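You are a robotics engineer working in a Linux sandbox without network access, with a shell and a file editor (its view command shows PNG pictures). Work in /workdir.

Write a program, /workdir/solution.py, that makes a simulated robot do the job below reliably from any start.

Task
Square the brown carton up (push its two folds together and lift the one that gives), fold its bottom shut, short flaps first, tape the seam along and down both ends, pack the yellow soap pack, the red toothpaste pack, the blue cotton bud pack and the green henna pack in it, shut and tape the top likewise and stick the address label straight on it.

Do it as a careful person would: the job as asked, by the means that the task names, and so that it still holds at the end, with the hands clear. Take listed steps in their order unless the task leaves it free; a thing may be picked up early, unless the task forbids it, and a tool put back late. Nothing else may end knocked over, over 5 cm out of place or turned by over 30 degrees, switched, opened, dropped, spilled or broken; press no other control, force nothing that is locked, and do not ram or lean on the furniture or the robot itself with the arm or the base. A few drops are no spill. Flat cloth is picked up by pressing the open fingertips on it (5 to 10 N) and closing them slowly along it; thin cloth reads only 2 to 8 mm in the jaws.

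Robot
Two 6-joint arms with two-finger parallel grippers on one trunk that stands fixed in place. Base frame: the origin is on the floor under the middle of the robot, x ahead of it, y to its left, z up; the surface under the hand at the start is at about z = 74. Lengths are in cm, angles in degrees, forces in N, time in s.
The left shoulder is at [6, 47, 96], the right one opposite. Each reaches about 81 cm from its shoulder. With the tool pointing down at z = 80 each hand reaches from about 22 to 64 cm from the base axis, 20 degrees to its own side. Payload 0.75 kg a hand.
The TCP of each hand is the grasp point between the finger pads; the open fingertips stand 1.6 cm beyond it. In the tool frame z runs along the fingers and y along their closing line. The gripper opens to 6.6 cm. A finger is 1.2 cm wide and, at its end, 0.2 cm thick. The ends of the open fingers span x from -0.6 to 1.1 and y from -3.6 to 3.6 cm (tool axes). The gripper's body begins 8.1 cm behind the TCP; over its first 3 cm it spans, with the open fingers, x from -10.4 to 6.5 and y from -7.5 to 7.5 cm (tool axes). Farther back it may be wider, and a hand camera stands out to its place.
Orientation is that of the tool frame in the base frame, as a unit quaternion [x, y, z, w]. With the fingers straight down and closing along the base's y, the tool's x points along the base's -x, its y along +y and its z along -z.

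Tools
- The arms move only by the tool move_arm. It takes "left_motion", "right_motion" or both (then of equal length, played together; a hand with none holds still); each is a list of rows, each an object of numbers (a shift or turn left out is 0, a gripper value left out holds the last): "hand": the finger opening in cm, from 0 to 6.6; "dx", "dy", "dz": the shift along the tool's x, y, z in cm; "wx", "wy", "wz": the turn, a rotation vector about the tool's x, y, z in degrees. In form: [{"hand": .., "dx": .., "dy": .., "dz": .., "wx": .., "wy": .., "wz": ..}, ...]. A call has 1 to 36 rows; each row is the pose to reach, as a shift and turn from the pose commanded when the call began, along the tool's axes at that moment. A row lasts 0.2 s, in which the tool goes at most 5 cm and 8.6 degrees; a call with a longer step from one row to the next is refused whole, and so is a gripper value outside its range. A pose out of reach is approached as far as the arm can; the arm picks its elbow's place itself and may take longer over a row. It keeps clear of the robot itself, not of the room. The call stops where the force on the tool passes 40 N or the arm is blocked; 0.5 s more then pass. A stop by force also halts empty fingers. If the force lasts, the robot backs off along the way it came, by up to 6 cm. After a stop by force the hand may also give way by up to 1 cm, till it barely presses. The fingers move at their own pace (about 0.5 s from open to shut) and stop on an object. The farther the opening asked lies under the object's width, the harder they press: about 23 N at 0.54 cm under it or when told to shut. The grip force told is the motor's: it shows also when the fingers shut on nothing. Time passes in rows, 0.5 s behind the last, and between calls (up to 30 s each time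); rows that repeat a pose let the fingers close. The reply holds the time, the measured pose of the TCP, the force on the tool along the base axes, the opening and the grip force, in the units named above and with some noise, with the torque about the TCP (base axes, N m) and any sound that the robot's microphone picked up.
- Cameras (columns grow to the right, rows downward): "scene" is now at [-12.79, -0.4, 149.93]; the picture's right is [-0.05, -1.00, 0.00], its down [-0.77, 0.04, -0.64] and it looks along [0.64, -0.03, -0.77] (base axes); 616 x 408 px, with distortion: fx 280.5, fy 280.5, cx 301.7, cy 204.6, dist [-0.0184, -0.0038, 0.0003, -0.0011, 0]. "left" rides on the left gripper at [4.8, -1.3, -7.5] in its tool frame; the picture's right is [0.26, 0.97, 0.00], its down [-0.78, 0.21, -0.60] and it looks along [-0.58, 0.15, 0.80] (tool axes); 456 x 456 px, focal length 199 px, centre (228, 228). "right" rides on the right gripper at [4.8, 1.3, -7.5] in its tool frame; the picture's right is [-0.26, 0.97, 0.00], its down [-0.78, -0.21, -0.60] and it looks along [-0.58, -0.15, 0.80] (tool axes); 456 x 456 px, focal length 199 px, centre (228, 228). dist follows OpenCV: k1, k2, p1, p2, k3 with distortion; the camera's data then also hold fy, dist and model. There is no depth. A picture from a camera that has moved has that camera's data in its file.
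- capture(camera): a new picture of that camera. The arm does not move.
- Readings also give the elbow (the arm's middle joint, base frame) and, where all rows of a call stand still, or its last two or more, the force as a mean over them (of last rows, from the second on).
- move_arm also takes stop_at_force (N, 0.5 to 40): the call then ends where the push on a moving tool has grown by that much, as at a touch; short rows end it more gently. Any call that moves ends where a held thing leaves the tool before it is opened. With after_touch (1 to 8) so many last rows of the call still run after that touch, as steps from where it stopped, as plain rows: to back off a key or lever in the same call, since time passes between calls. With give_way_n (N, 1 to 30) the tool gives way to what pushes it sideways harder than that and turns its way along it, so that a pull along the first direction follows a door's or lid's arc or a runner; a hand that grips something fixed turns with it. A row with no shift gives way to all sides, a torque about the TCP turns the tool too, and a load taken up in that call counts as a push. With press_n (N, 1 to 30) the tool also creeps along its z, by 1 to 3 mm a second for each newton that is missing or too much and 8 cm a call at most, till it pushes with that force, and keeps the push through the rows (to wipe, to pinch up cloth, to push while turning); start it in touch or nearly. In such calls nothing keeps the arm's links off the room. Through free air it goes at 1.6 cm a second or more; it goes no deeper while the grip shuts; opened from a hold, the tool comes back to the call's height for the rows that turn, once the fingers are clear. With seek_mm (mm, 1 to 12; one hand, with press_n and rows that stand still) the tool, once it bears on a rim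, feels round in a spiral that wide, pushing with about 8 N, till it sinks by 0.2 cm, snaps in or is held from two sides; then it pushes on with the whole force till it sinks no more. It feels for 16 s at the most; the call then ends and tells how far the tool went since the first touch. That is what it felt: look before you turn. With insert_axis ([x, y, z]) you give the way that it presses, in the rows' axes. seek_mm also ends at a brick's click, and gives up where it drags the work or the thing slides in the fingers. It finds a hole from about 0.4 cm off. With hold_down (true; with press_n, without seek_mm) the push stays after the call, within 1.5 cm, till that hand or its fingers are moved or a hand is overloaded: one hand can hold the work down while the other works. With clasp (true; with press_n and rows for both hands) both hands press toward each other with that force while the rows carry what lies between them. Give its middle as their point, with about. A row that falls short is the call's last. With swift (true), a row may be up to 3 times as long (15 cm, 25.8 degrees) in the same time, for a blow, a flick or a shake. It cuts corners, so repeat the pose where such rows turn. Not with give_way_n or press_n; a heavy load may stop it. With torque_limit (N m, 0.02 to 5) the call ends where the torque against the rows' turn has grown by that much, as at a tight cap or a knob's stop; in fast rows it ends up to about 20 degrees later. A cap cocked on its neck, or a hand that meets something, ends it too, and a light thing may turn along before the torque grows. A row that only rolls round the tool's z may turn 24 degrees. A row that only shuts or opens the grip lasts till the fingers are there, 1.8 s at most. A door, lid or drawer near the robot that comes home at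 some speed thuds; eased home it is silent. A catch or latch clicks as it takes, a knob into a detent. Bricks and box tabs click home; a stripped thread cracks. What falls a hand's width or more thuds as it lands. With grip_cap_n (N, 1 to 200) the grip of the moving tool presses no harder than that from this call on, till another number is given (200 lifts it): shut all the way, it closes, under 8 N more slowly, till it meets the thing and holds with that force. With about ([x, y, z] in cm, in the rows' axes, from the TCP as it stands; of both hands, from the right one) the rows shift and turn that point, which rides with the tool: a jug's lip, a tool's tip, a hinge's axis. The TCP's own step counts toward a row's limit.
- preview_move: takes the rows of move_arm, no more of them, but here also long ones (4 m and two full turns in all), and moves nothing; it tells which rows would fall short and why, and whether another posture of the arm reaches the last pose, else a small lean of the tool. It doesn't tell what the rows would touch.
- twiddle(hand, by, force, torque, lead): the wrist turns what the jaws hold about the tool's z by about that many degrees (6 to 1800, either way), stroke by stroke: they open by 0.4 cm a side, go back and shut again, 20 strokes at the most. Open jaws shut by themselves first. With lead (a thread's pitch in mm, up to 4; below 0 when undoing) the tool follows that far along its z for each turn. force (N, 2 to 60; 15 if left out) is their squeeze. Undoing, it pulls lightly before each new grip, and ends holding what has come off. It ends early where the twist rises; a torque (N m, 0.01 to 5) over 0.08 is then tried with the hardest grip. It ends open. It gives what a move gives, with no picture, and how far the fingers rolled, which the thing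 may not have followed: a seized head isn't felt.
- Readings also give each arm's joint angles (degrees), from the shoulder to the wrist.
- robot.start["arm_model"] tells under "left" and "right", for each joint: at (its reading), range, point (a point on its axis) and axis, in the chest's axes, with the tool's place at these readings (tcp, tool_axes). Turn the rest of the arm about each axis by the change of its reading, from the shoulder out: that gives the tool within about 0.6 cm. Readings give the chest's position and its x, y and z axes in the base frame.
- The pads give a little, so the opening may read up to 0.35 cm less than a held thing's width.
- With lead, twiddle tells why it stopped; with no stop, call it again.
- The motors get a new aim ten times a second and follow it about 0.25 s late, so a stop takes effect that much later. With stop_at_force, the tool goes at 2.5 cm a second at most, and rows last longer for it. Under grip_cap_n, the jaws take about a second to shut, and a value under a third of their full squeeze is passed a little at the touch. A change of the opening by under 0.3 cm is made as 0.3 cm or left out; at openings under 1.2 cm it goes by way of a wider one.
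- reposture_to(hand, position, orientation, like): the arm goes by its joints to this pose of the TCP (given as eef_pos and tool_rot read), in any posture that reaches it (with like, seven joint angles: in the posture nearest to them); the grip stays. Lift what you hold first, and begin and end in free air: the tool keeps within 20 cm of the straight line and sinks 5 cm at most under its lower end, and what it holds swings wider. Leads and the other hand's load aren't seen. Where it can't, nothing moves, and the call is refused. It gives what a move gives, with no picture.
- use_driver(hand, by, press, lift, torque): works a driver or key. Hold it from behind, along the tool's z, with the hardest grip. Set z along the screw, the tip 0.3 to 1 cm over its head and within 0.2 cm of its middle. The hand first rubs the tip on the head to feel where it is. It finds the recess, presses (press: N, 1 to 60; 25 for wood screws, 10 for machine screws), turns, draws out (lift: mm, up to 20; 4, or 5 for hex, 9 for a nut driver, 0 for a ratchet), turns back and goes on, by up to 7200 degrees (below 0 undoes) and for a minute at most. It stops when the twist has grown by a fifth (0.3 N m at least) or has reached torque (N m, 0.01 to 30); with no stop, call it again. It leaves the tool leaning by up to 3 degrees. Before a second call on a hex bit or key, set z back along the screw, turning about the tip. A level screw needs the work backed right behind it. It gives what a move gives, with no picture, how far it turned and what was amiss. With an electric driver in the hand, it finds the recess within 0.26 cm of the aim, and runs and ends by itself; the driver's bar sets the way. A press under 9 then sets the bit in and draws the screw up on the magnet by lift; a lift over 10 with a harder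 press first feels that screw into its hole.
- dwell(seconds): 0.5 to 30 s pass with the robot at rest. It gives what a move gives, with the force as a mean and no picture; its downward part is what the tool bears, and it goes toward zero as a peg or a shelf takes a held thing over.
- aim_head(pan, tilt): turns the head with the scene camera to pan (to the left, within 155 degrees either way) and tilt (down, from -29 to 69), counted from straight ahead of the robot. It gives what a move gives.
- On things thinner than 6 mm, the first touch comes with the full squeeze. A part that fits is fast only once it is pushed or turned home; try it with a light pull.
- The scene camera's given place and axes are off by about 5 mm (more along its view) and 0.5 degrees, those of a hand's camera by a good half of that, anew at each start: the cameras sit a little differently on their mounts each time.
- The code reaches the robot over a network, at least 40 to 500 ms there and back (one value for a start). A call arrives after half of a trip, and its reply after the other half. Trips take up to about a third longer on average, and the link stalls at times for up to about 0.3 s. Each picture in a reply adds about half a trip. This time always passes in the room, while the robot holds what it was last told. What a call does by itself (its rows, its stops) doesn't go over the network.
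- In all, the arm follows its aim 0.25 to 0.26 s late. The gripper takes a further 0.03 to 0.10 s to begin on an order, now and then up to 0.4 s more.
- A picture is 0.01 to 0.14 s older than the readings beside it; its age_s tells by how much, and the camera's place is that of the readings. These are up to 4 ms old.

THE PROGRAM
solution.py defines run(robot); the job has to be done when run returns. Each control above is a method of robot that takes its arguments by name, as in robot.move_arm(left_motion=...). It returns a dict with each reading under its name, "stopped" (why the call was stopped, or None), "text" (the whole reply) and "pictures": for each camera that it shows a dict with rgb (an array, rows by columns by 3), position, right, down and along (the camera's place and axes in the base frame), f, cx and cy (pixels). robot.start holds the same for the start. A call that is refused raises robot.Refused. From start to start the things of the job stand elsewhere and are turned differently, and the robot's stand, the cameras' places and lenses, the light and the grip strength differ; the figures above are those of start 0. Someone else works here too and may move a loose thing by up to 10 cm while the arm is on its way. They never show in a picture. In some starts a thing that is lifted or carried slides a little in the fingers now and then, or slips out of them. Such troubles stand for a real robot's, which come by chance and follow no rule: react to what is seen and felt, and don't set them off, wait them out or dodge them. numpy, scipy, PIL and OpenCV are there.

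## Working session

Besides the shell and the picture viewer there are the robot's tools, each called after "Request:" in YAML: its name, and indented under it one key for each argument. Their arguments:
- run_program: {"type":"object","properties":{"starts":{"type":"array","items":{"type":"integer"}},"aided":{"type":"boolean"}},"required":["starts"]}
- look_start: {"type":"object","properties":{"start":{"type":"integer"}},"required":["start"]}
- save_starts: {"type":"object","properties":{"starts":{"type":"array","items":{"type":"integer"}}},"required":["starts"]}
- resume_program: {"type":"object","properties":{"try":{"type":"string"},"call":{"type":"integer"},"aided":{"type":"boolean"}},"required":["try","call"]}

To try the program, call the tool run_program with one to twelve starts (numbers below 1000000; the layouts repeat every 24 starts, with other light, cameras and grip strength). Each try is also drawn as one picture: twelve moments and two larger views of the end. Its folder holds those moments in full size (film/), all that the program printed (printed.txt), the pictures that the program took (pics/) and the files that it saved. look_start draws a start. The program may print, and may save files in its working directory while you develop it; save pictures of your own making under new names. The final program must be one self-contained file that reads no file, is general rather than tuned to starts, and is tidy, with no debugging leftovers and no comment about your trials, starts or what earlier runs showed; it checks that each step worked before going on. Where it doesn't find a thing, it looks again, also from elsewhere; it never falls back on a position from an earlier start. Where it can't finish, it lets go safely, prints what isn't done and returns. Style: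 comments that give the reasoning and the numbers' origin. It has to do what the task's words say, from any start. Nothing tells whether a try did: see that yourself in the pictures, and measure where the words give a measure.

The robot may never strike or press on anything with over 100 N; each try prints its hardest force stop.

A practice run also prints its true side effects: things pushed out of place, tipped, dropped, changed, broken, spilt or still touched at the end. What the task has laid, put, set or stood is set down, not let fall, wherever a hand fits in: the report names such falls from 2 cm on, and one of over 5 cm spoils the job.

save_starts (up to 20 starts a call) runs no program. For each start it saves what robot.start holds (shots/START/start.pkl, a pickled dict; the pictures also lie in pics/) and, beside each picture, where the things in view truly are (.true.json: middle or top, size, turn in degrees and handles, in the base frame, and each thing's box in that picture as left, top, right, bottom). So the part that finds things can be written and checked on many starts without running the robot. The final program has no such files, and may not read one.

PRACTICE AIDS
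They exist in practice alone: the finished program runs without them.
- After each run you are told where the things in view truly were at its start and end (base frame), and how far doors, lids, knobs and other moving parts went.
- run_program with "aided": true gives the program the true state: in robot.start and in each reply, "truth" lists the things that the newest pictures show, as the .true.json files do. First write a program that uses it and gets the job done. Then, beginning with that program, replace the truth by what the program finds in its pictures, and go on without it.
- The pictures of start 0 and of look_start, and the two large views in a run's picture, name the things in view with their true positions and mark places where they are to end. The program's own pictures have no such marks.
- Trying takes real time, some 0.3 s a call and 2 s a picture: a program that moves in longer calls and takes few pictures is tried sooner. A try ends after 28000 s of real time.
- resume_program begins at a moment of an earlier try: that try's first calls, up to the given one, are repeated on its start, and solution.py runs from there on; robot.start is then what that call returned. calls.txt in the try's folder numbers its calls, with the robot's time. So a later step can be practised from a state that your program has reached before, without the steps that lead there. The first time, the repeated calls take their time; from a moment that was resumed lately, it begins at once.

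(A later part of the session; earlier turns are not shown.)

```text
truly, parts that move: brown carton back bottom flap turns from 90 (shut) to 0 (open) degrees: 0 at the start, 0 to 91.3 on the way, 90 at the end; brown carton back wall turns from 90 (shut) to 0 (open) degrees: 178 at the start, 45 to 178 on the way, 91.2 at the end; brown carton back top flap turns from 90 (shut) to 0 (open) degrees: 0 at the start, -100.6 to 90.9 on the way, 90.1 at the end; brown carton front bottom flap turns from 90 (shut) to 0 (open) degrees: 0 at the start, 0 to 91.1 on the way, 90 at the end; brown carton left bottom flap turns from 90 (shut) to 0 (open) degrees: 0 at the start, 0 to 172 on the way, 89.7 at the end; brown carton left wall turns from 90 (shut) to 0 (open) degrees: 2 at the start, 2 to 135 on the way, 88.8 at the end; brown carton front top flap turns from 90 (shut) to 0 (open) degrees: 0 at the start, -96.5 to 91.5 on the way, 90.3 at the end; brown carton left top flap turns from 90 (shut) to 0 (open) degrees: 0 at the start, 0 to 169.7 on the way, 101.1 at the end
The carton is packed, taped and labelled.

start 23: the program ran to its end; ended at 900 s after 436 calls; force stops 0; side effects: none; picture: runs/081_start23/film.png
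truly, at the start (base frame, cm): brown carton middle [49.7, 6.1, 74.2], turned -99.0 degrees; yellow soap pack middle [41.0, 26.4, 76.4], turned 0.0 degrees; brown carton inside top [45.6, 6.8, 81.8], turned -99.0 degrees; red toothpaste pack middle [43.4, 35.3, 76.4], turned 0.0 degrees; blue cotton bud pack middle [58.6, 35.2, 76.6], turned 0.0 degrees; green henna pack middle [56.0, 26.2, 76.5], turned 0.0 degrees; address label middle [51.2, -46.8, 82.3], turned -90.0 degrees; beige parts board middle [49.6, 30.3, 74.4], turned -90.0 degrees; brown carton back bottom flap middle [38.9, -7.4, 75.1], turned to 0.0 degrees (shut 90.0, open 0.0); brown carton left bottom flap middle [42.1, 10.8, 74.8], turned to 0.0 degrees (shut 90.0, open 0.0); brown carton back wall middle [47.4, -8.7, 75.1], turned to 178.0 degrees (shut 90.0, open 0.0); brown carton front bottom flap middle [41.2, 7.4, 74.2], turned to 0.0 degrees (shut 90.0, open 0.0); brown carton left wall middle [50.2, 9.6, 74.8], turned to 2.0 degrees (shut 90.0, open 0.0); brown carton left top flap middle [58.4, 8.3, 74.8], turned to 0.0 degrees (shut 90.0, open 0.0); yellow t-shirt middle [71.9, 51.2, 77.4], its own corners (two of the hem, then the upper outer ends) [[67.9, 49.0, 74.5], [71.6, 48.8, 74.6], [78.2, 43.3, 74.5], [71.7, 57.3, 77.8]], the middle of its top edge [76.5, 53.5, 74.6], 19% lying open; white wash tub middle [71.8, 50.0, 78.0], turned -90.0 degrees
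truly, at the end (base frame, cm): brown carton middle [42.3, -15.4, 79.0], turned 178.0 degrees; yellow soap pack middle [41.5, -4.4, 76.2], turned -7.0 degrees; red toothpaste pack middle [40.3, -11.1, 76.3], turned -4.0 degrees; blue cotton bud pack middle [41.0, -4.1, 79.6], turned -6.0 degrees; green henna pack middle [40.1, -11.0, 79.6], turned -5.0 degrees; address label middle [42.8, -10.7, 84.0], turned -91.0 degrees; red tape gun middle [48.1, -31.9, 77.7], turned 1.0 degrees; label feeder middle [53.9, -46.8, 78.5], turned -90.0 degrees; black parts board middle [47.8, -39.8, 74.4], turned -90.0 degrees; brown carton front top flap middle [42.4, -11.6, 83.8], turned to 90.3 degrees (shut 90.0, open 0.0); beige parts board middle [49.6, 30.3, 74.4], turned -90.0 degrees; brown carton right top flap middle [35.2, -7.5, 83.4], turned to 90.0 degrees (shut 90.0, open 0.0); brown carton left top flap middle [50.0, -8.0, 82.5], turned to 104.0 degrees (shut 90.0, open 0.0); brown carton front bottom flap middle [42.4, -11.6, 74.2], turned to 90.0 degrees (shut 90.0, open 0.0); brown carton back top flap middle [42.6, -3.9, 83.8], turned to 90.1 degrees (shut 90.0, open 0.0); brown carton left wall middle [53.7, -8.1, 79.0], turned to 89.7 degrees (shut 90.0, open 0.0)
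truly, parts that move: brown carton back bottom flap turns from 90 (shut) to 0 (open) degrees: 0 at the start, 0 to 91.4 on the way, 90 at the end; brown carton left bottom flap turns from 90 (shut) to 0 (open) degrees: 0 at the start, 0 to 172 on the way, 89.7 at the end; brown carton back wall turns from 90 (shut) to 0 (open) degrees: 178 at the start, 45 to 178 on the way, 90.3 at the end; brown carton front bottom flap turns from 90 (shut) to 0 (open) degrees: 0 at the start, 0 to 91.3 on the way, 90 at the end; brown carton left wall turns from 90 (shut) to 0 (open) degrees: 2 at the start, 2 to 135 on the way, 89.7 at the end; brown carton left top flap turns from 90 (shut) to 0 (open) degrees: 0 at the start, 0 to 172 on the way, 104 at the end; brown carton front top flap turns from 90 (shut) to 0 (open) degrees: 0 at the start, -98.4 to 91.3 on the way, 90.3 at the end; brown carton back top flap turns from 90 (shut) to 0 (open) degrees: 0 at the start, -104.6 to 91.1 on the way, 90.1 at the end
The carton is packed, taped and labelled.

start 42: the program ran to its end; ended at 971 s after 440 calls; force stops 0; side effects: none; picture: runs/081_start42/film.png
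truly, at the start (base frame, cm): brown carton middle [47.6, 5.7, 74.2], turned -100.0 degrees; yellow soap pack middle [42.6, 25.5, 76.4], turned 1.0 degrees; brown carton inside top [43.4, 6.4, 81.8], turned -100.0 degrees; red toothpaste pack middle [44.8, 34.5, 76.4], turned 1.0 degrees; blue cotton bud pack middle [60.0, 34.7, 76.6], turned 1.0 degrees; green henna pack middle [57.6, 25.7, 76.5], turned 1.0 degrees; address label middle [55.3, -45.7, 82.3], turned -83.0 degrees; brown carton back bottom flap middle [36.4, -7.5, 75.1], turned to 0.0 degrees (shut 90.0, open 0.0); beige parts board middle [51.1, 29.6, 74.4], turned -89.0 degrees; brown carton back wall middle [44.9, -9.1, 75.1], turned to 178.0 degrees (shut 90.0, open 0.0); brown carton front bottom flap middle [39.1, 7.2, 74.2], turned to 0.0 degrees (shut 90.0, open 0.0); brown carton left bottom flap middle [40.1, 10.6, 74.8], turned to 0.0 degrees (shut 90.0, open 0.0); brown carton left wall middle [48.2, 9.1, 74.8], turned to 2.0 degrees (shut 90.0, open 0.0); brown carton back top flap middle [53.3, -10.6, 75.1], turned to 0.0 degrees (shut 90.0, open 0.0); brown carton left top flap middle [56.3, 7.6, 74.8], turned to 0.0 degrees (shut 90.0, open 0.0); brown carton front top flap middle [56.1, 4.1, 74.2], turned to 0.0 degrees (shut 90.0, open 0.0)
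truly, at the end (base frame, cm): brown carton middle [41.3, -16.0, 79.0], turned 178.0 degrees; yellow soap pack middle [39.6, -5.4, 76.2], turned -8.0 degrees; red toothpaste pack middle [38.3, -11.7, 76.3], turned -2.0 degrees; blue cotton bud pack middle [39.5, -4.9, 79.6], turned -3.0 degrees; green henna pack middle [39.1, -11.8, 79.5], turned -4.0 degrees; address label middle [41.3, -10.9, 84.0], turned -91.0 degrees; red tape gun middle [50.4, -33.2, 77.7], turned 5.0 degrees; black parts board middle [51.0, -39.2, 74.4], turned -83.0 degrees; label feeder middle [57.9, -45.4, 78.5], turned -83.0 degrees; brown carton front top flap middle [41.4, -12.2, 83.8], turned to 90.3 degrees (shut 90.0, open 0.0); brown carton right top flap middle [34.2, -8.1, 83.4], turned to 90.0 degrees (shut 90.0, open 0.0); beige parts board middle [51.1, 29.6, 74.4], turned -89.0 degrees; brown carton left top flap middle [49.0, -8.5, 82.6], turned to 101.7 degrees (shut 90.0, open 0.0); brown carton front bottom flap middle [41.4, -12.2, 74.2], turned to 90.0 degrees (shut 90.0, open 0.0); brown carton back top flap middle [41.6, -4.4, 83.8], turned to 90.1 degrees (shut 90.0, open 0.0); brown carton right wall middle [30.3, -7.9, 79.0], turned to 89.9 degrees (shut 90.0, open 0.0)
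truly, parts that move: brown carton back bottom flap turns from 90 (shut) to 0 (open) degrees: 0 at the start, 0 to 91.5 on the way, 90 at the end; brown carton back wall turns from 90 (shut) to 0 (open) degrees: 178 at the start, 45 to 178 on the way, 90.1 at the end; brown carton front bottom flap turns from 90 (shut) to 0 (open) degrees: 0 at the start, 0 to 91.3 on the way, 90 at the end; brown carton left bottom flap turns from 90 (shut) to 0 (open) degrees: 0 at the start, 0 to 172 on the way, 97.7 at the end; brown carton left wall turns from 90 (shut) to 0 (open) degrees: 2 at the start, 2 to 135 on the way, 89.9 at the end; brown carton back top flap turns from 90 (shut) to 0 (open) degrees: 0 at the start, -102.4 to 90.4 on the way, 90.1 at the end; brown carton left top flap turns from 90 (shut) to 0 (open) degrees: 0 at the start, -0.5 to 172 on the way, 101.7 at the end; brown carton front top flap turns from 90 (shut) to 0 (open) degrees: 0 at the start, -96.5 to 91.2 on the way, 90.3 at the end
The carton is packed, taped and labelled.

start 44: the program ran to its end; ended at 1003 s after 422 calls; force stops 0; side effects: none; picture: runs/081_start44/film.png
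truly, at the start (base frame, cm): brown carton middle [37.7, 5.7, 74.2], turned -106.0 degrees; yellow soap pack middle [32.4, 25.9, 76.4], turned 2.0 degrees; brown carton inside top [33.6, 6.8, 81.8], turned -106.0 degrees; red toothpaste pack middle [34.5, 34.9, 76.4], turned 2.0 degrees; blue cotton bud pack middle [49.7, 35.3, 76.6], turned 2.0 degrees; green henna pack middle [47.4, 26.3, 76.5], turned 2.0 degrees; address label middle [44.8, -47.8, 82.3], turned -87.0 degrees; brown carton back wall middle [33.6, -8.7, 75.1], turned to 178.0 degrees (shut 90.0, open 0.0); brown carton back top flap middle [41.9, -11.1, 75.1], turned to 0.0 degrees (shut 90.0, open 0.0); brown carton back bottom flap middle [25.3, -6.4, 75.1], turned to 0.0 degrees (shut 90.0, open 0.0); brown carton left wall middle [38.6, 9.1, 74.8], turned to 2.0 degrees (shut 90.0, open 0.0); brown carton front top flap middle [46.0, 3.3, 74.2], turned to 0.0 degrees (shut 90.0, open 0.0); brown carton front bottom flap middle [29.4, 8.1, 74.2], turned to 0.0 degrees (shut 90.0, open 0.0); brown carton left top flap middle [46.6, 6.8, 74.8], turned to 0.0 degrees (shut 90.0, open 0.0); brown carton left bottom flap middle [30.7, 11.3, 74.8], turned to 0.0 degrees (shut 90.0, open 0.0); beige parts board middle [40.8, 30.1, 74.4], turned -88.0 degrees
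truly, at the end (base frame, cm): brown carton middle [42.7, -15.6, 79.0], turned 179.0 degrees; yellow soap pack middle [40.9, -3.7, 76.2], turned -3.0 degrees; red toothpaste pack middle [40.1, -11.3, 76.3], turned -3.0 degrees; blue cotton bud pack middle [41.5, -3.1, 79.6], turned -4.0 degrees; green henna pack middle [40.0, -11.1, 79.6], turned -3.0 degrees; address label middle [43.1, -11.9, 84.0], turned -92.0 degrees; red tape gun middle [41.9, -33.2, 77.7], turned 4.0 degrees; label feeder middle [47.4, -47.6, 78.5], turned -87.0 degrees; black parts board middle [41.0, -40.9, 74.4], turned -87.0 degrees; brown carton front top flap middle [42.7, -11.8, 83.8], turned to 90.3 degrees (shut 90.0, open 0.0); beige parts board middle [40.8, 30.1, 74.4], turned -88.0 degrees; yellow t-shirt middle [61.9, 51.2, 77.4], its own corners (two of the hem, then the upper outer ends) [[57.9, 49.0, 74.5], [61.6, 48.8, 74.6], [68.2, 43.3, 74.5], [61.7, 57.3, 77.8]], the middle of its top edge [66.5, 53.5, 74.6], 19% lying open; white wash tub middle [61.8, 50.0, 78.0], turned -90.0 degrees; brown carton right top flap middle [35.1, -7.6, 83.4], turned to 90.0 degrees (shut 90.0, open 0.0); brown carton left top flap middle [49.9, -8.2, 82.7], turned to 101.3 degrees (shut 90.0, open 0.0); brown carton front bottom flap middle [42.7, -11.8, 74.2], turned to 90.0 degrees (shut 90.0, open 0.0)
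truly, parts that move: brown carton back wall turns from 90 (shut) to 0 (open) degrees: 178 at the start, 45 to 178 on the way, 92.6 at the end; brown carton back top flap turns from 90 (shut) to 0 (open) degrees: 0 at the start, -102.6 to 90.4 on the way, 90.1 at the end; brown carton back bottom flap turns from 90 (shut) to 0 (open) degrees: 0 at the start, 0 to 90.8 on the way, 90 at the end; brown carton left wall turns from 90 (shut) to 0 (open) degrees: 2 at the start, 2 to 135 on the way, 87.4 at the end; brown carton front top flap turns from 90 (shut) to 0 (open) degrees: 0 at the start, -96.5 to 90.7 on the way, 90.3 at the end; brown carton front bottom flap turns from 90 (shut) to 0 (open) degrees: 0 at the start, 0 to 90.6 on the way, 90 at the end; brown carton left top flap turns from 90 (shut) to 0 (open) degrees: 0 at the start, 0 to 169 on the way, 101.3 at the end; brown carton left bottom flap turns from 90 (shut) to 0 (open) degrees: 0 at the start, 0 to 169.6 on the way, 89.7 at the end
The carton is packed, taped and labelled.

start 48: the program ran to its end; ended at 1014 s after 421 calls; force stops 0; side effects: none; picture: runs/081_start48/film.png
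truly, at the start (base frame, cm): brown carton middle [39.5, 2.9, 74.2], turned -87.0 degrees; yellow soap pack middle [30.3, 21.8, 76.4], turned 0.0 degrees; brown carton inside top [35.3, 2.7, 81.8], turned -87.0 degrees; red toothpaste pack middle [32.6, 30.8, 76.4], turned 0.0 degrees; blue cotton bud pack middle [47.8, 30.8, 76.6], turned 0.0 degrees; green henna pack middle [45.3, 21.8, 76.5], turned 0.0 degrees; address label middle [41.5, -48.3, 82.3], turned -94.0 degrees; brown carton back bottom flap middle [31.6, -12.5, 75.1], turned to 0.0 degrees (shut 90.0, open 0.0); brown carton back wall middle [40.2, -12.0, 75.1], turned to 178.0 degrees (shut 90.0, open 0.0); brown carton front bottom flap middle [30.9, 2.5, 74.2], turned to 0.0 degrees (shut 90.0, open 0.0); brown carton left bottom flap middle [31.1, 6.0, 74.8], turned to 0.0 degrees (shut 90.0, open 0.0); brown carton left wall middle [39.4, 6.4, 74.8], turned to 2.0 degrees (shut 90.0, open 0.0); brown carton back top flap middle [48.9, -11.6, 75.1], turned to 0.0 degrees (shut 90.0, open 0.0); brown carton front top flap middle [48.2, 3.3, 74.2], turned to 0.0 degrees (shut 90.0, open 0.0); brown carton left top flap middle [47.6, 6.8, 74.8], turned to 0.0 degrees (shut 90.0, open 0.0); beige parts board middle [38.8, 25.8, 74.4], turned -90.0 degrees
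truly, at the end (base frame, cm): brown carton middle [33.7, -18.2, 79.0], turned 147.0 degrees; yellow soap pack middle [38.7, -7.4, 76.2], turned -36.0 degrees; brown carton inside top [37.9, -11.8, 74.8], turned 147.0 degrees; red toothpaste pack middle [34.2, -13.5, 76.3], turned -33.0 degrees; blue cotton bud pack middle [39.4, -7.9, 79.5], turned -41.0 degrees; green henna pack middle [34.3, -13.0, 79.6], turned -37.0 degrees; address label middle [41.5, -48.3, 82.3], turned -94.0 degrees; label feeder middle [44.1, -48.4, 78.5], turned -94.0 degrees; red tape gun middle [39.7, -34.1, 77.7], turned -3.0 degrees; black parts board middle [38.5, -41.1, 74.4], turned -94.0 degrees; yellow t-shirt middle [61.9, 46.2, 77.4], its own corners (two of the hem, then the upper outer ends) [[57.9, 44.0, 74.5], [61.6, 43.8, 74.6], [68.2, 38.3, 74.5], [61.7, 52.3, 77.8]], the middle of its top edge [66.5, 48.5, 74.6], 19% lying open; brown carton front top flap middle [35.3, -15.7, 86.2], turned to 51.6 degrees (shut 90.0, open 0.0); white wash tub middle [61.8, 45.0, 78.0], turned -90.0 degrees; beige parts board middle [38.8, 25.8, 74.4], turned -90.0 degrees; brown carton left top flap middle [43.8, -15.8, 82.4], turned to 104.6 degrees (shut 90.0, open 0.0); brown carton left wall middle [47.0, -17.7, 79.0], turned to 87.5 degrees (shut 90.0, open 0.0)
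truly, parts that move: brown carton back bottom flap turns from 90 (shut) to 0 (open) degrees: 0 at the start, -0.1 to 90.8 on the way, 90 at the end; brown carton back wall turns from 90 (shut) to 0 (open) degrees: 178 at the start, 45 to 178 on the way, 92.5 at the end; brown carton front bottom flap turns from 90 (shut) to 0 (open) degrees: 0 at the start, 0 to 90.8 on the way, 90 at the end; brown carton left bottom flap turns from 90 (shut) to 0 (open) degrees: 0 at the start, 0 to 172 on the way, 89.7 at the end; brown carton left wall turns from 90 (shut) to 0 (open) degrees: 2 at the start, 2 to 135 on the way, 87.5 at the end; brown carton back top flap turns from 90 (shut) to 0 (open) degrees: 0 at the start, -116 to 90.4 on the way, 42.9 at the end; brown carton front top flap turns from 90 (shut) to 0 (open) degrees: 0 at the start, -94.5 to 90.7 on the way, 51.6 at the end; brown carton left top flap turns from 90 (shut) to 0 (open) degrees: 0 at the start, 0 to 172 on the way, 104.6 at the end
taping: folding the long flaps did not work
taping: folding the long flaps did not work
taping: folding the long flaps did not work
Giving up: taping did not work. Not done: shutting and taping the top, sticking the label on.

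start 51: the program ran to its end; ended at 893 s after 422 calls; force stops 0; side effects: none; picture: runs/081_start51/film.png
truly, at the start (base frame, cm): brown carton middle [43.7, 5.0, 74.2], turned -81.0 degrees; yellow soap pack middle [43.1, 26.2, 76.4], turned 0.0 degrees; brown carton inside top [39.6, 4.3, 81.8], turned -81.0 degrees; red toothpaste pack middle [45.4, 35.1, 76.4], turned 0.0 degrees; blue cotton bud pack middle [60.6, 35.1, 76.6], turned 0.0 degrees; green henna pack middle [58.1, 26.1, 76.5], turned 0.0 degrees; address label middle [55.0, -48.0, 82.3], turned -93.0 degrees; brown carton back bottom flap middle [37.6, -11.2, 75.1], turned to 0.0 degrees (shut 90.0, open 0.0); brown carton front bottom flap middle [35.2, 3.6, 74.2], turned to 0.0 degrees (shut 90.0, open 0.0); brown carton back wall middle [46.1, -9.8, 75.1], turned to 178.0 degrees (shut 90.0, open 0.0); brown carton left bottom flap middle [35.0, 7.2, 74.8], turned to 0.0 degrees (shut 90.0, open 0.0); brown carton left wall middle [43.1, 8.5, 74.8], turned to 2.0 degrees (shut 90.0, open 0.0); brown carton back top flap middle [54.6, -8.4, 75.1], turned to 0.0 degrees (shut 90.0, open 0.0); brown carton front top flap middle [52.2, 6.4, 74.2], turned to 0.0 degrees (shut 90.0, open 0.0); brown carton left top flap middle [51.3, 9.8, 74.8], turned to 0.0 degrees (shut 90.0, open 0.0); beige parts board middle [51.6, 30.1, 74.4], turned -90.0 degrees
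truly, at the end (base frame, cm): brown carton middle [42.2, -15.7, 79.0], turned 178.0 degrees; yellow soap pack middle [40.7, -4.5, 76.2], turned -6.0 degrees; brown carton inside top [42.5, -8.1, 74.8], turned 178.0 degrees; red toothpaste pack middle [40.2, -11.5, 76.3], turned -4.0 degrees; blue cotton bud pack middle [40.6, -3.4, 79.6], turned -8.0 degrees; green henna pack middle [39.6, -11.2, 79.6], turned -3.0 degrees; address label middle [42.6, -11.6, 84.0], turned -93.0 degrees; red tape gun middle [53.2, -33.5, 77.7], turned -2.0 degrees; black parts board middle [51.8, -40.8, 74.4], turned -93.0 degrees; label feeder middle [57.6, -48.1, 78.5], turned -93.0 degrees; brown carton front top flap middle [42.3, -11.9, 83.8], turned to 90.3 degrees (shut 90.0, open 0.0); beige parts board middle [51.6, 30.1, 74.4], turned -90.0 degrees; brown carton right top flap middle [34.9, -7.7, 83.4], turned to 90.0 degrees (shut 90.0, open 0.0); brown carton left top flap middle [49.8, -8.4, 82.5], turned to 104.1 degrees (shut 90.0, open 0.0); brown carton front bottom flap middle [42.3, -11.9, 74.2], turned to 90.0 degrees (shut 90.0, open 0.0); brown carton back top flap middle [42.2, -4.2, 83.8], turned to 90.2 degrees (shut 90.0, open 0.0)
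truly, parts that move: brown carton back bottom flap turns from 90 (shut) to 0 (open) degrees: 0 at the start, 0 to 91.1 on the way, 90 at the end; brown carton front bottom flap turns from 90 (shut) to 0 (open) degrees: 0 at the start, 0 to 91 on the way, 90 at the end; brown carton back wall turns from 90 (shut) to 0 (open) degrees: 178 at the start, 45 to 178 on the way, 91.4 at the end; brown carton left bottom flap turns from 90 (shut) to 0 (open) degrees: 0 at the start, 0 to 172 on the way, 89.7 at the end; brown carton left wall turns from 90 (shut) to 0 (open) degrees: 2 at the start, 2 to 135 on the way, 88.6 at the end; brown carton back top flap turns from 90 (shut) to 0 (open) degrees: 0 at the start, -104.2 to 90.7 on the way, 90.2 at the end; brown carton front top flap turns from 90 (shut) to 0 (open) degrees: 0 at the start, -98.2 to 91.3 on the way, 90.3 at the end; brown carton left top flap turns from 90 (shut) to 0 (open) degrees: 0 at the start, 0 to 172 on the way, 104.1 at the end
The carton is packed, taped and labelled.

start 53: the program ran to its end; ended at 890 s after 438 calls; force stops 0; side effects: none; picture: runs/081_start53/film.png
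truly, at the start (base frame, cm): yellow soap pack middle [42.7, 26.1, 76.4], turned 0.0 degrees; brown carton inside top [41.8, 4.7, 81.8], turned -76.0 degrees; red toothpaste pack middle [45.1, 35.1, 76.4], turned 0.0 degrees; blue cotton bud pack middle [60.3, 35.0, 76.6], turned 0.0 degrees; green henna pack middle [57.7, 26.0, 76.5], turned 0.0 degrees; address label middle [55.3, -46.7, 82.3], turned -85.0 degrees; brown carton back bottom flap middle [41.1, -11.0, 75.1], turned to 0.0 degrees (shut 90.0, open 0.0); brown carton front bottom flap middle [37.5, 3.6, 74.2], turned to 0.0 degrees (shut 90.0, open 0.0); brown carton left bottom flap middle [37.0, 7.1, 74.8], turned to 0.0 degrees (shut 90.0, open 0.0); brown carton back wall middle [49.5, -8.9, 75.1], turned to 178.0 degrees (shut 90.0, open 0.0); brown carton left wall middle [45.0, 9.1, 74.8], turned to 2.0 degrees (shut 90.0, open 0.0); brown carton back top flap middle [57.8, -6.8, 75.1], turned to 0.0 degrees (shut 90.0, open 0.0); brown carton front top flap middle [54.2, 7.8, 74.2], turned to 0.0 degrees (shut 90.0, open 0.0); brown carton left top flap middle [53.0, 11.1, 74.8], turned to 0.0 degrees (shut 90.0, open 0.0); red tape gun middle [50.5, -33.3, 77.7], turned 5.0 degrees
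truly, at the end (base frame, cm): brown carton middle [42.4, -15.3, 79.0], turned 179.0 degrees; yellow soap pack middle [40.5, -4.0, 76.2], turned -7.0 degrees; red toothpaste pack middle [40.4, -10.8, 76.3], turned -1.0 degrees; blue cotton bud pack middle [40.5, -2.8, 79.6], turned -2.0 degrees; green henna pack middle [40.4, -10.7, 79.6], turned -2.0 degrees; address label middle [43.2, -10.5, 84.0], turned -91.0 degrees; red tape gun middle [50.8, -33.9, 77.7], turned 5.0 degrees; black parts board middle [51.2, -40.1, 74.4], turned -85.0 degrees; label feeder middle [57.9, -46.5, 78.5], turned -85.0 degrees; brown carton front top flap middle [42.5, -11.4, 83.8], turned to 90.3 degrees (shut 90.0, open 0.0); brown carton right top flap middle [35.0, -7.3, 83.4], turned to 90.0 degrees (shut 90.0, open 0.0); brown carton left top flap middle [49.8, -7.8, 82.8], turned to 98.6 degrees (shut 90.0, open 0.0); beige parts board middle [51.3, 30.0, 74.4], turned -90.0 degrees; brown carton front bottom flap middle [42.5, -11.4, 74.2], turned to 90.0 degrees (shut 90.0, open 0.0); brown carton back top flap middle [42.4, -3.7, 83.8], turned to 90.1 degrees (shut 90.0, open 0.0); brown carton left wall middle [53.6, -7.8, 79.0], turned to 88.9 degrees (shut 90.0, open 0.0)
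truly, parts that move: brown carton back bottom flap turns from 90 (shut) to 0 (open) degrees: 0 at the start, 0 to 91.2 on the way, 90 at the end; brown carton front bottom flap turns from 90 (shut) to 0 (open) degrees: 0 at the start, 0 to 91 on the way, 90 at the end; brown carton left bottom flap turns from 90 (shut) to 0 (open) degrees: 0 at the start, 0 to 172 on the way, 89.7 at the end; brown carton back wall turns from 90 (shut) to 0 (open) degrees: 178 at the start, 45 to 178 on the way, 91.1 at the end; brown carton left wall turns from 90 (shut) to 0 (open) degrees: 2 at the start, 2 to 135 on the way, 88.9 at the end; brown carton back top flap turns from 90 (shut) to 0 (open) degrees: 0 at the start, -103.5 to 90.7 on the way, 90.1 at the end; brown carton front top flap turns from 90 (shut) to 0 (open) degrees: 0 at the start, -96.5 to 91.5 on the way, 90.3 at the end; brown carton left top flap turns from 90 (shut) to 0 (open) degrees: 0 at the start, 0 to 170.6 on the way, 98.6 at the end
The carton is packed, taped and labelled.

start 57: the program ran to its end; ended at 948 s after 422 calls; force stops 0; side effects: none; picture: runs/081_start57/film.png
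truly, at the start (base frame, cm): brown carton middle [44.8, 6.8, 74.2], turned -91.0 degrees; yellow soap pack middle [40.3, 26.8, 76.4], turned 0.0 degrees; brown carton inside top [40.6, 6.9, 81.8], turned -91.0 degrees; red toothpaste pack middle [42.6, 35.8, 76.4], turned 0.0 degrees; blue cotton bud pack middle [57.8, 35.8, 76.6], turned 0.0 degrees; green henna pack middle [55.3, 26.8, 76.5], turned 0.0 degrees; address label middle [52.7, -47.1, 82.3], turned -99.0 degrees; beige parts board middle [48.8, 30.8, 74.4], turned -90.0 degrees; brown carton left bottom flap middle [36.6, 10.5, 74.8], turned to 0.0 degrees (shut 90.0, open 0.0); brown carton back bottom flap middle [35.8, -7.9, 75.1], turned to 0.0 degrees (shut 90.0, open 0.0); brown carton left wall middle [44.9, 10.3, 74.8], turned to 2.0 degrees (shut 90.0, open 0.0); brown carton front bottom flap middle [36.1, 7.0, 74.2], turned to 0.0 degrees (shut 90.0, open 0.0); brown carton back wall middle [44.4, -8.2, 75.1], turned to 178.0 degrees (shut 90.0, open 0.0); brown carton left top flap middle [53.1, 10.1, 74.8], turned to 0.0 degrees (shut 90.0, open 0.0); brown carton front top flap middle [53.4, 6.6, 74.2], turned to 0.0 degrees (shut 90.0, open 0.0); brown carton back top flap middle [53.0, -8.4, 75.1], turned to 0.0 degrees (shut 90.0, open 0.0)
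truly, at the end (base frame, cm): brown carton middle [42.1, -15.2, 79.0], turned -179.0 degrees; yellow soap pack middle [39.9, -4.1, 76.2], turned -3.0 degrees; red toothpaste pack middle [39.8, -10.8, 76.3], turned 1.0 degrees; blue cotton bud pack middle [39.8, -3.0, 79.6], turned -6.0 degrees; green henna pack middle [39.7, -10.8, 79.6], turned 0.0 degrees; address label middle [42.0, -10.5, 84.0], turned -89.0 degrees; red tape gun middle [52.2, -32.8, 77.7], turned -7.0 degrees; label feeder middle [55.3, -47.6, 78.5], turned -99.0 degrees; black parts board middle [50.4, -39.7, 74.4], turned -99.0 degrees; brown carton front top flap middle [42.0, -11.4, 83.8], turned to 90.3 degrees (shut 90.0, open 0.0); beige parts board middle [48.8, 30.8, 74.4], turned -90.0 degrees; brown carton right top flap middle [34.5, -7.6, 83.4], turned to 90.0 degrees (shut 90.0, open 0.0); brown carton left top flap middle [49.3, -7.4, 82.6], turned to 102.3 degrees (shut 90.0, open 0.0); brown carton front bottom flap middle [42.0, -11.4, 74.2], turned to 90.0 degrees (shut 90.0, open 0.0); brown carton back top flap middle [41.7, -3.6, 83.8], turned to 90.1 degrees (shut 90.0, open 0.0); brown carton right wall middle [30.7, -7.7, 79.0], turned to 89.1 degrees (shut 90.0, open 0.0)
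truly, parts that move: brown carton left bottom flap turns from 90 (shut) to 0 (open) degrees: 0 at the start, 0 to 171.3 on the way, 89.7 at the end; brown carton back bottom flap turns from 90 (shut) to 0 (open) degrees: 0 at the start, 0 to 91.4 on the way, 90 at the end; brown carton left wall turns from 90 (shut) to 0 (open) degrees: 2 at the start, 2 to 135 on the way, 89.1 at the end; brown carton front bottom flap turns from 90 (shut) to 0 (open) degrees: 0 at the start, 0 to 91.1 on the way, 90 at the end; brown carton back wall turns from 90 (shut) to 0 (open) degrees: 178 at the start, 45 to 178 on the way, 90.9 at the end; brown carton left top flap turns from 90 (shut) to 0 (open) degrees: 0 at the start, 0 to 170.9 on the way, 102.3 at the end; brown carton front top flap turns from 90 (shut) to 0 (open) degrees: 0 at the start, -99.8 to 91.4 on the way, 90.3 at the end; brown carton back top flap turns from 90 (shut) to 0 (open) degrees: 0 at the start, -107.1 to 90.8 on the way, 90.1 at the end
The carton is packed, taped and labelled.

start 60: the program ran to its end; ended at 984 s after 426 calls; force stops 0; side effects: none; picture: runs/081_start60/film.png
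truly, at the start (base frame, cm): brown carton middle [38.3, 0.5, 74.2], turned -63.0 degrees; yellow soap pack middle [35.3, 21.8, 76.4], turned 0.0 degrees; brown carton inside top [34.6, -1.4, 81.8], turned -63.0 degrees; red toothpaste pack middle [37.6, 30.8, 76.4], turned 0.0 degrees; blue cotton bud pack middle [52.8, 30.8, 76.6], turned 0.0 degrees; green henna pack middle [50.3, 21.8, 76.5], turned 0.0 degrees; address label middle [47.4, -50.4, 82.3], turned -86.0 degrees; brown carton left bottom flap middle [29.4, 0.0, 74.8], turned to 0.0 degrees (shut 90.0, open 0.0); brown carton front bottom flap middle [30.6, -3.4, 74.2], turned to 0.0 degrees (shut 90.0, open 0.0); beige parts board middle [43.8, 25.8, 74.4], turned -90.0 degrees; brown carton back bottom flap middle [37.3, -16.8, 75.1], turned to 0.0 degrees (shut 90.0, open 0.0); brown carton left wall middle [36.8, 3.6, 74.8], turned to 2.0 degrees (shut 90.0, open 0.0); brown carton back wall middle [45.0, -12.9, 75.1], turned to 178.0 degrees (shut 90.0, open 0.0); brown carton left top flap middle [44.2, 7.3, 74.8], turned to 0.0 degrees (shut 90.0, open 0.0); brown carton front top flap middle [46.1, 4.4, 74.2], turned to 0.0 degrees (shut 90.0, open 0.0); brown carton back top flap middle [52.8, -9.0, 75.1], turned to 0.0 degrees (shut 90.0, open 0.0)
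truly, at the end (base frame, cm): brown carton middle [43.1, -16.0, 79.0], turned -180.0 degrees; yellow soap pack middle [40.9, -4.8, 76.2], turned -3.0 degrees; brown carton inside top [43.0, -8.3, 74.8], turned -180.0 degrees; red toothpaste pack middle [40.5, -11.8, 76.3], turned -1.0 degrees; blue cotton bud pack middle [40.9, -3.5, 79.6], turned -2.0 degrees; green henna pack middle [39.8, -11.7, 79.6], turned -1.0 degrees; address label middle [42.9, -11.1, 84.0], turned -90.0 degrees; red tape gun middle [43.2, -37.5, 77.7], turned 4.0 degrees; label feeder middle [50.0, -50.3, 78.5], turned -86.0 degrees; black parts board middle [43.4, -43.7, 74.4], turned -86.0 degrees; brown carton front top flap middle [43.0, -12.2, 83.8], turned to 90.3 degrees (shut 90.0, open 0.0); brown carton right top flap middle [35.4, -8.3, 83.4], turned to 90.0 degrees (shut 90.0, open 0.0); beige parts board middle [43.8, 25.8, 74.4], turned -90.0 degrees; brown carton left top flap middle [50.3, -8.4, 82.5], turned to 104.4 degrees (shut 90.0, open 0.0); brown carton front bottom flap middle [43.0, -12.2, 74.2], turned to 90.0 degrees (shut 90.0, open 0.0); yellow t-shirt middle [66.9, 46.2, 77.4], its own corners (two of the hem, then the upper outer ends) [[62.9, 44.0, 74.5], [66.6, 43.8, 74.6], [73.2, 38.3, 74.5], [66.7, 52.3, 77.8]], the middle of its top edge [71.5, 48.5, 74.6], 19% lying open
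truly, parts that move: brown carton left bottom flap turns from 90 (shut) to 0 (open) degrees: 0 at the start, 0 to 170.1 on the way, 89.7 at the end; brown carton front bottom flap turns from 90 (shut) to 0 (open) degrees: 0 at the start, 0 to 90.8 on the way, 90 at the end; brown carton back bottom flap turns from 90 (shut) to 0 (open) degrees: 0 at the start, 0 to 91 on the way, 90 at the end; brown carton left wall turns from 90 (shut) to 0 (open) degrees: 2 at the start, 2 to 135 on the way, 88.3 at the end; brown carton back wall turns from 90 (shut) to 0 (open) degrees: 178 at the start, 45 to 178 on the way, 91.7 at the end; brown carton left top flap turns from 90 (shut) to 0 (open) degrees: 0 at the start, 0 to 172 on the way, 104.4 at the end; brown carton front top flap turns from 90 (shut) to 0 (open) degrees: 0 at the start, -100.1 to 91.5 on the way, 90.3 at the end; brown carton back top flap turns from 90 (shut) to 0 (open) degrees: 0 at the start, -99.2 to 90.7 on the way, 90.1 at the end
The carton is packed, taped and labelled.

start 64: the program ran to its end; ended at 1037 s after 481 calls; force stops 0; side effects: none; picture: runs/081_start64/film.png
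truly, at the start (base frame, cm): yellow soap pack middle [49.5, 27.4, 76.4], turned 86.0 degrees; brown carton inside top [44.6, 4.8, 81.8], turned -100.0 degrees; red toothpaste pack middle [40.7, 30.4, 76.4], turned 86.0 degrees; blue cotton bud pack middle [41.8, 45.5, 76.6], turned 86.0 degrees; green henna pack middle [50.6, 42.4, 76.5], turned 86.0 degrees; address label middle [57.4, -49.4, 82.3], turned -93.0 degrees; brown carton back bottom flap middle [37.8, -9.2, 75.1], turned to 0.0 degrees (shut 90.0, open 0.0); brown carton back wall middle [46.3, -10.6, 75.1], turned to 178.0 degrees (shut 90.0, open 0.0); brown carton front bottom flap middle [40.3, 5.6, 74.2], turned to 0.0 degrees (shut 90.0, open 0.0); brown carton left bottom flap middle [41.2, 9.0, 74.8], turned to 0.0 degrees (shut 90.0, open 0.0); brown carton left wall middle [49.4, 7.6, 74.8], turned to 2.0 degrees (shut 90.0, open 0.0); brown carton back top flap middle [54.8, -12.1, 75.1], turned to 0.0 degrees (shut 90.0, open 0.0); beige parts board middle [46.1, 36.2, 74.4], turned -4.0 degrees; brown carton front top flap middle [57.3, 2.7, 74.2], turned to 0.0 degrees (shut 90.0, open 0.0); brown carton left top flap middle [57.5, 6.2, 74.8], turned to 0.0 degrees (shut 90.0, open 0.0); red tape gun middle [54.4, -35.5, 77.7], turned -3.0 degrees
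truly, at the end (base frame, cm): brown carton middle [43.1, -15.3, 79.0], turned -179.0 degrees; yellow soap pack middle [41.2, -4.5, 76.2], turned 174.0 degrees; red toothpaste pack middle [40.6, -11.0, 76.3], turned -179.0 degrees; blue cotton bud pack middle [41.3, -4.1, 79.6], turned 179.0 degrees; green henna pack middle [40.8, -11.1, 79.6], turned 179.0 degrees; address label middle [42.7, -11.0, 84.0], turned -89.0 degrees; red tape gun middle [54.9, -35.7, 77.7], turned -1.0 degrees; black parts board middle [54.2, -42.3, 74.4], turned -93.0 degrees; label feeder middle [60.0, -49.5, 78.5], turned -93.0 degrees; brown carton front top flap middle [43.0, -11.4, 83.8], turned to 90.3 degrees (shut 90.0, open 0.0); beige parts board middle [46.1, 36.2, 74.4], turned -4.0 degrees; brown carton right top flap middle [35.4, -7.7, 83.4], turned to 90.0 degrees (shut 90.0, open 0.0); brown carton left top flap middle [50.2, -7.5, 82.7], turned to 101.5 degrees (shut 90.0, open 0.0); brown carton front bottom flap middle [43.0, -11.4, 74.2], turned to 90.0 degrees (shut 90.0, open 0.0); brown carton back top flap middle [42.5, -3.7, 83.8], turned to 90.2 degrees (shut 90.0, open 0.0); brown carton right wall middle [31.6, -7.8, 79.0], turned to 89.0 degrees (shut 90.0, open 0.0)
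truly, parts that move: brown carton back bottom flap turns from 90 (shut) to 0 (open) degrees: 0 at the start, 0 to 91.2 on the way, 90 at the end; brown carton back wall turns from 90 (shut) to 0 (open) degrees: 178 at the start, 45 to 178 on the way, 91 at the end; brown carton front bottom flap turns from 90 (shut) to 0 (open) degrees: 0 at the start, 0 to 91 on the way, 90 at the end; brown carton left bottom flap turns from 90 (shut) to 0 (open) degrees: 0 at the start, 0 to 172 on the way, 89.7 at the end; brown carton left wall turns from 90 (shut) to 0 (open) degrees: 2 at the start, 2 to 135 on the way, 89 at the end; brown carton back top flap turns from 90 (shut) to 0 (open) degrees: 0 at the start, -106.9 to 90.8 on the way, 90.2 at the end; brown carton front top flap turns from 90 (shut) to 0 (open) degrees: 0 at the start, -99.3 to 91.5 on the way, 90.3 at the end; brown carton left top flap turns from 90 (shut) to 0 (open) degrees: 0 at the start, -0.8 to 170.8 on the way, 101.5 at the end
The carton is packed, taped and labelled.
```

View /workdir/runs/081_start21/film.png

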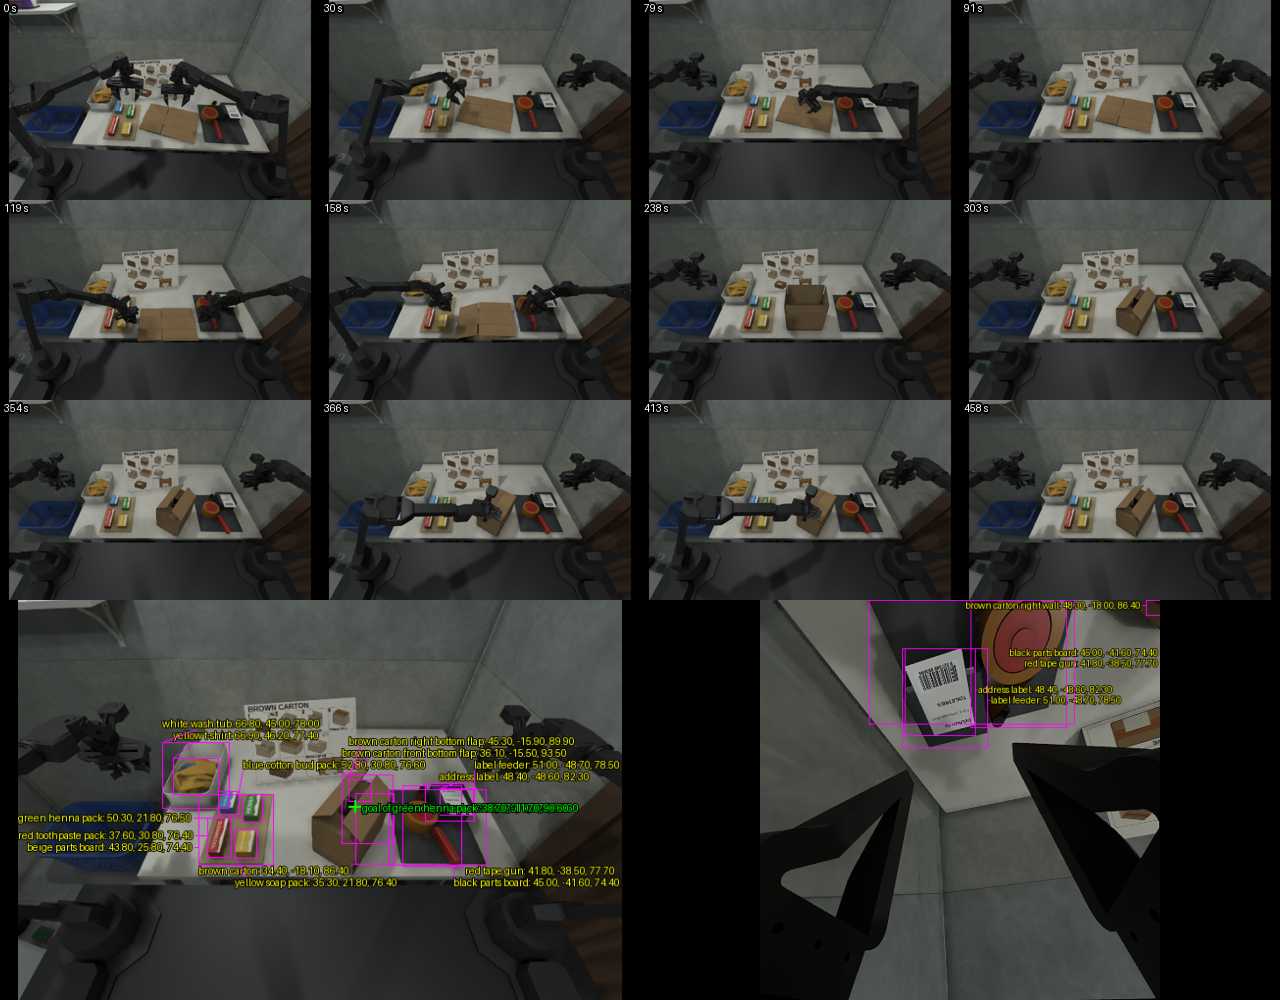

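```bash
cd /workdir; ls runs/081_start21 runs/081_start21/pics | head -70; sed -n 125,193p runs/081_start21/calls.txt | cut -c1-170
```

```text
runs/081_start21:
calls.txt
film
film.png
pics
printed.txt
solution.py

runs/081_start21/pics:
000_left.json
000_left.png
000_right.json
000_right.png
000_scene.json
000_scene.png
004_scene.json
004_scene.png
005_scene.json
005_scene.png
009_left.json
009_left.png
013_left.json
013_left.png
017_left.json
017_left.png
021_left.json
021_left.png
025_left.json
025_left.png
031_right.json
031_right.png
035_right.json
035_right.png
039_right.json
039_right.png
043_right.json
043_right.png
047_right.json
047_right.png
050_scene.json
050_scene.png
051_scene.json
051_scene.png
052_scene.json
052_scene.png
053_scene.json
053_scene.png
054_scene.json
054_scene.png
055_scene.json
055_scene.png
056_scene.json
056_scene.png
059_scene.json
059_scene.png
066_scene.json
066_scene.png
068_scene.json
068_scene.png
093_scene.json
093_scene.png
095_scene.json
095_scene.png
116_scene.json
116_scene.png
120_scene.json
120_scene.png
132_scene.json
132_scene.png
134_scene.json
125 298.8 s move_arm
126 303.1 s move_arm
127 303.3 s capture
128 310.1 s move_arm
129 310.4 s capture
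130 314.2 s move_arm
131 314.5 s capture
132 322.1 s move_arm
133 322.3 s capture
134 324.5 s move_arm
135 324.8 s capture
136 326.0 s move_arm
137 327.0 s move_arm
138 328.4 s move_arm
139 330.4 s move_arm
140 331.9 s move_arm
141 334.8 s move_arm
142 335.9 s move_arm
143 337.3 s move_arm
144 339.1 s move_arm
145 344.1 s move_arm
146 345.5 s move_arm
147 347.3 s move_arm
148 353.8 s move_arm
149 354.1 s capture
150 361.6 s move_arm
151 361.9 s capture
152 365.9 s move_arm
153 366.2 s capture
154 373.0 s move_arm
155 374.3 s reposture_to
156 374.6 s capture
157 376.7 s move_arm
158 377.0 s capture
159 378.2 s move_arm
160 379.9 s move_arm
161 381.1 s move_arm
162 382.6 s move_arm
163 384.3 s move_arm
164 389.3 s move_arm
165 390.7 s move_arm
166 394.0 s move_arm
167 400.5 s move_arm
168 400.9 s capture
169 408.3 s move_arm
170 408.6 s capture
171 412.5 s move_arm
172 412.8 s capture
173 419.6 s move_arm
174 420.9 s reposture_to
175 421.2 s capture
176 423.4 s move_arm
177 423.7 s capture
178 424.9 s move_arm
179 426.6 s move_arm
180 427.6 s move_arm
181 429.0 s move_arm
182 430.8 s move_arm
183 435.8 s move_arm
184 437.2 s move_arm
185 440.1 s move_arm
186 442.9 s reposture_to
187 443.9 s move_arm
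188 445.3 s move_arm
189 451.9 s move_arm
190 452.1 s capture
191 455.4 s move_arm
192 456.6 s move_arm
193 457.9 s move_arm
```

```bash
cd /workdir && ls runs/081_start21/pics/*.png | tail -16 | xargs -n1 basename | tr '\n' ' '; cat m.py | head -30
```

```text
154_scene.png 156_scene.png 158_scene.png 160_right.png 162_right.png 178_scene.png 180_scene.png 182_scene.png 185_right.png 187_right.png 198_scene.png 200_scene.png 202_scene.png 205_right.png 207_right.png 221_scene.png #!/usr/bin/env python3
"""m.py out cols scale file[:x0,y0,x1,y1][@rot] ... : montage"""
import sys
from PIL import Image, ImageDraw
out,cols,scale=sys.argv[1],int(sys.argv[2]),float(sys.argv[3])
ims=[]
import os
if os.path.exists("/workdir/v/"+out+".png"): os.remove("/workdir/v/"+out+".png")
for a in sys.argv[4:]:
    rot=0;g=1
    if '^' in a: a,g=a.split('^'); g=float(g)
    if '@' in a: a,rot=a.split('@'); rot=int(rot)
    box=None
    if ':' in a: a,b=a.split(':'); box=tuple(map(int,b.split(',')))
    m=Image.open(a).convert('RGB')
    if box: m=m.crop(box)
    if rot: m=m.rotate(rot,expand=True)
    if g!=1: m=m.point(lambda v:int(255*(v/255)**(1/g)))
    m=m.resize((int(m.width*scale),int(m.height*scale)),Image.LANCZOS)
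    ImageDraw.Draw(m).text((2,2),a.split('/')[-1][:-4],fill=(255,255,0))
    ims.append(m)
w=max(m.width for m in ims);h=max(m.height for m in ims)
W=Image.new('RGB',(w*cols,h*((len(ims)+cols-1)//cols)))
for i,m in enumerate(ims): W.paste(m,(i%cols*w,i//cols*h))
W.save('/workdir/v/'+out+'.png'); print(W.size)
```

View /workdir/runs/081_start48/film.png

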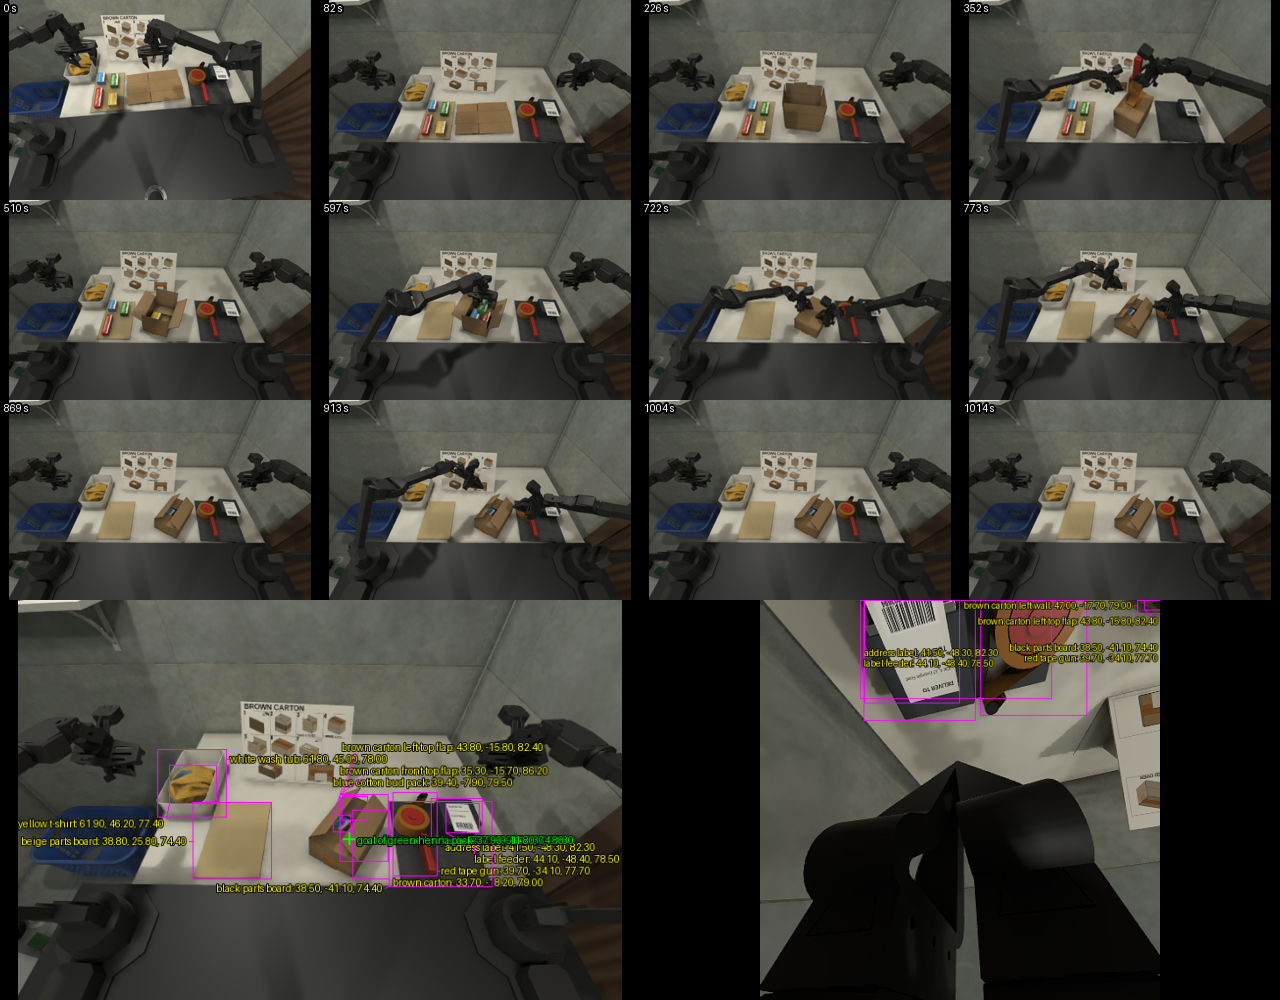

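```bash
cd /workdir && P=runs/081_start21/pics; python3 m.py a 3 1 $P/160_right.png^1.5 $P/185_right.png^1.5 $P/205_right.png^1.5 $P/162_right.png^1.5 $P/187_right.png^1.5 $P/207_right.png^1.5; python3 m.py b 3 3 $P/158_scene.png:360,160,510,300^1.5 $P/178_scene.png:360,160,510,300^1.5 $P/221_scene.png:360,160,510,300^1.5
```

```text
(1368, 912)
(1350, 420)
```

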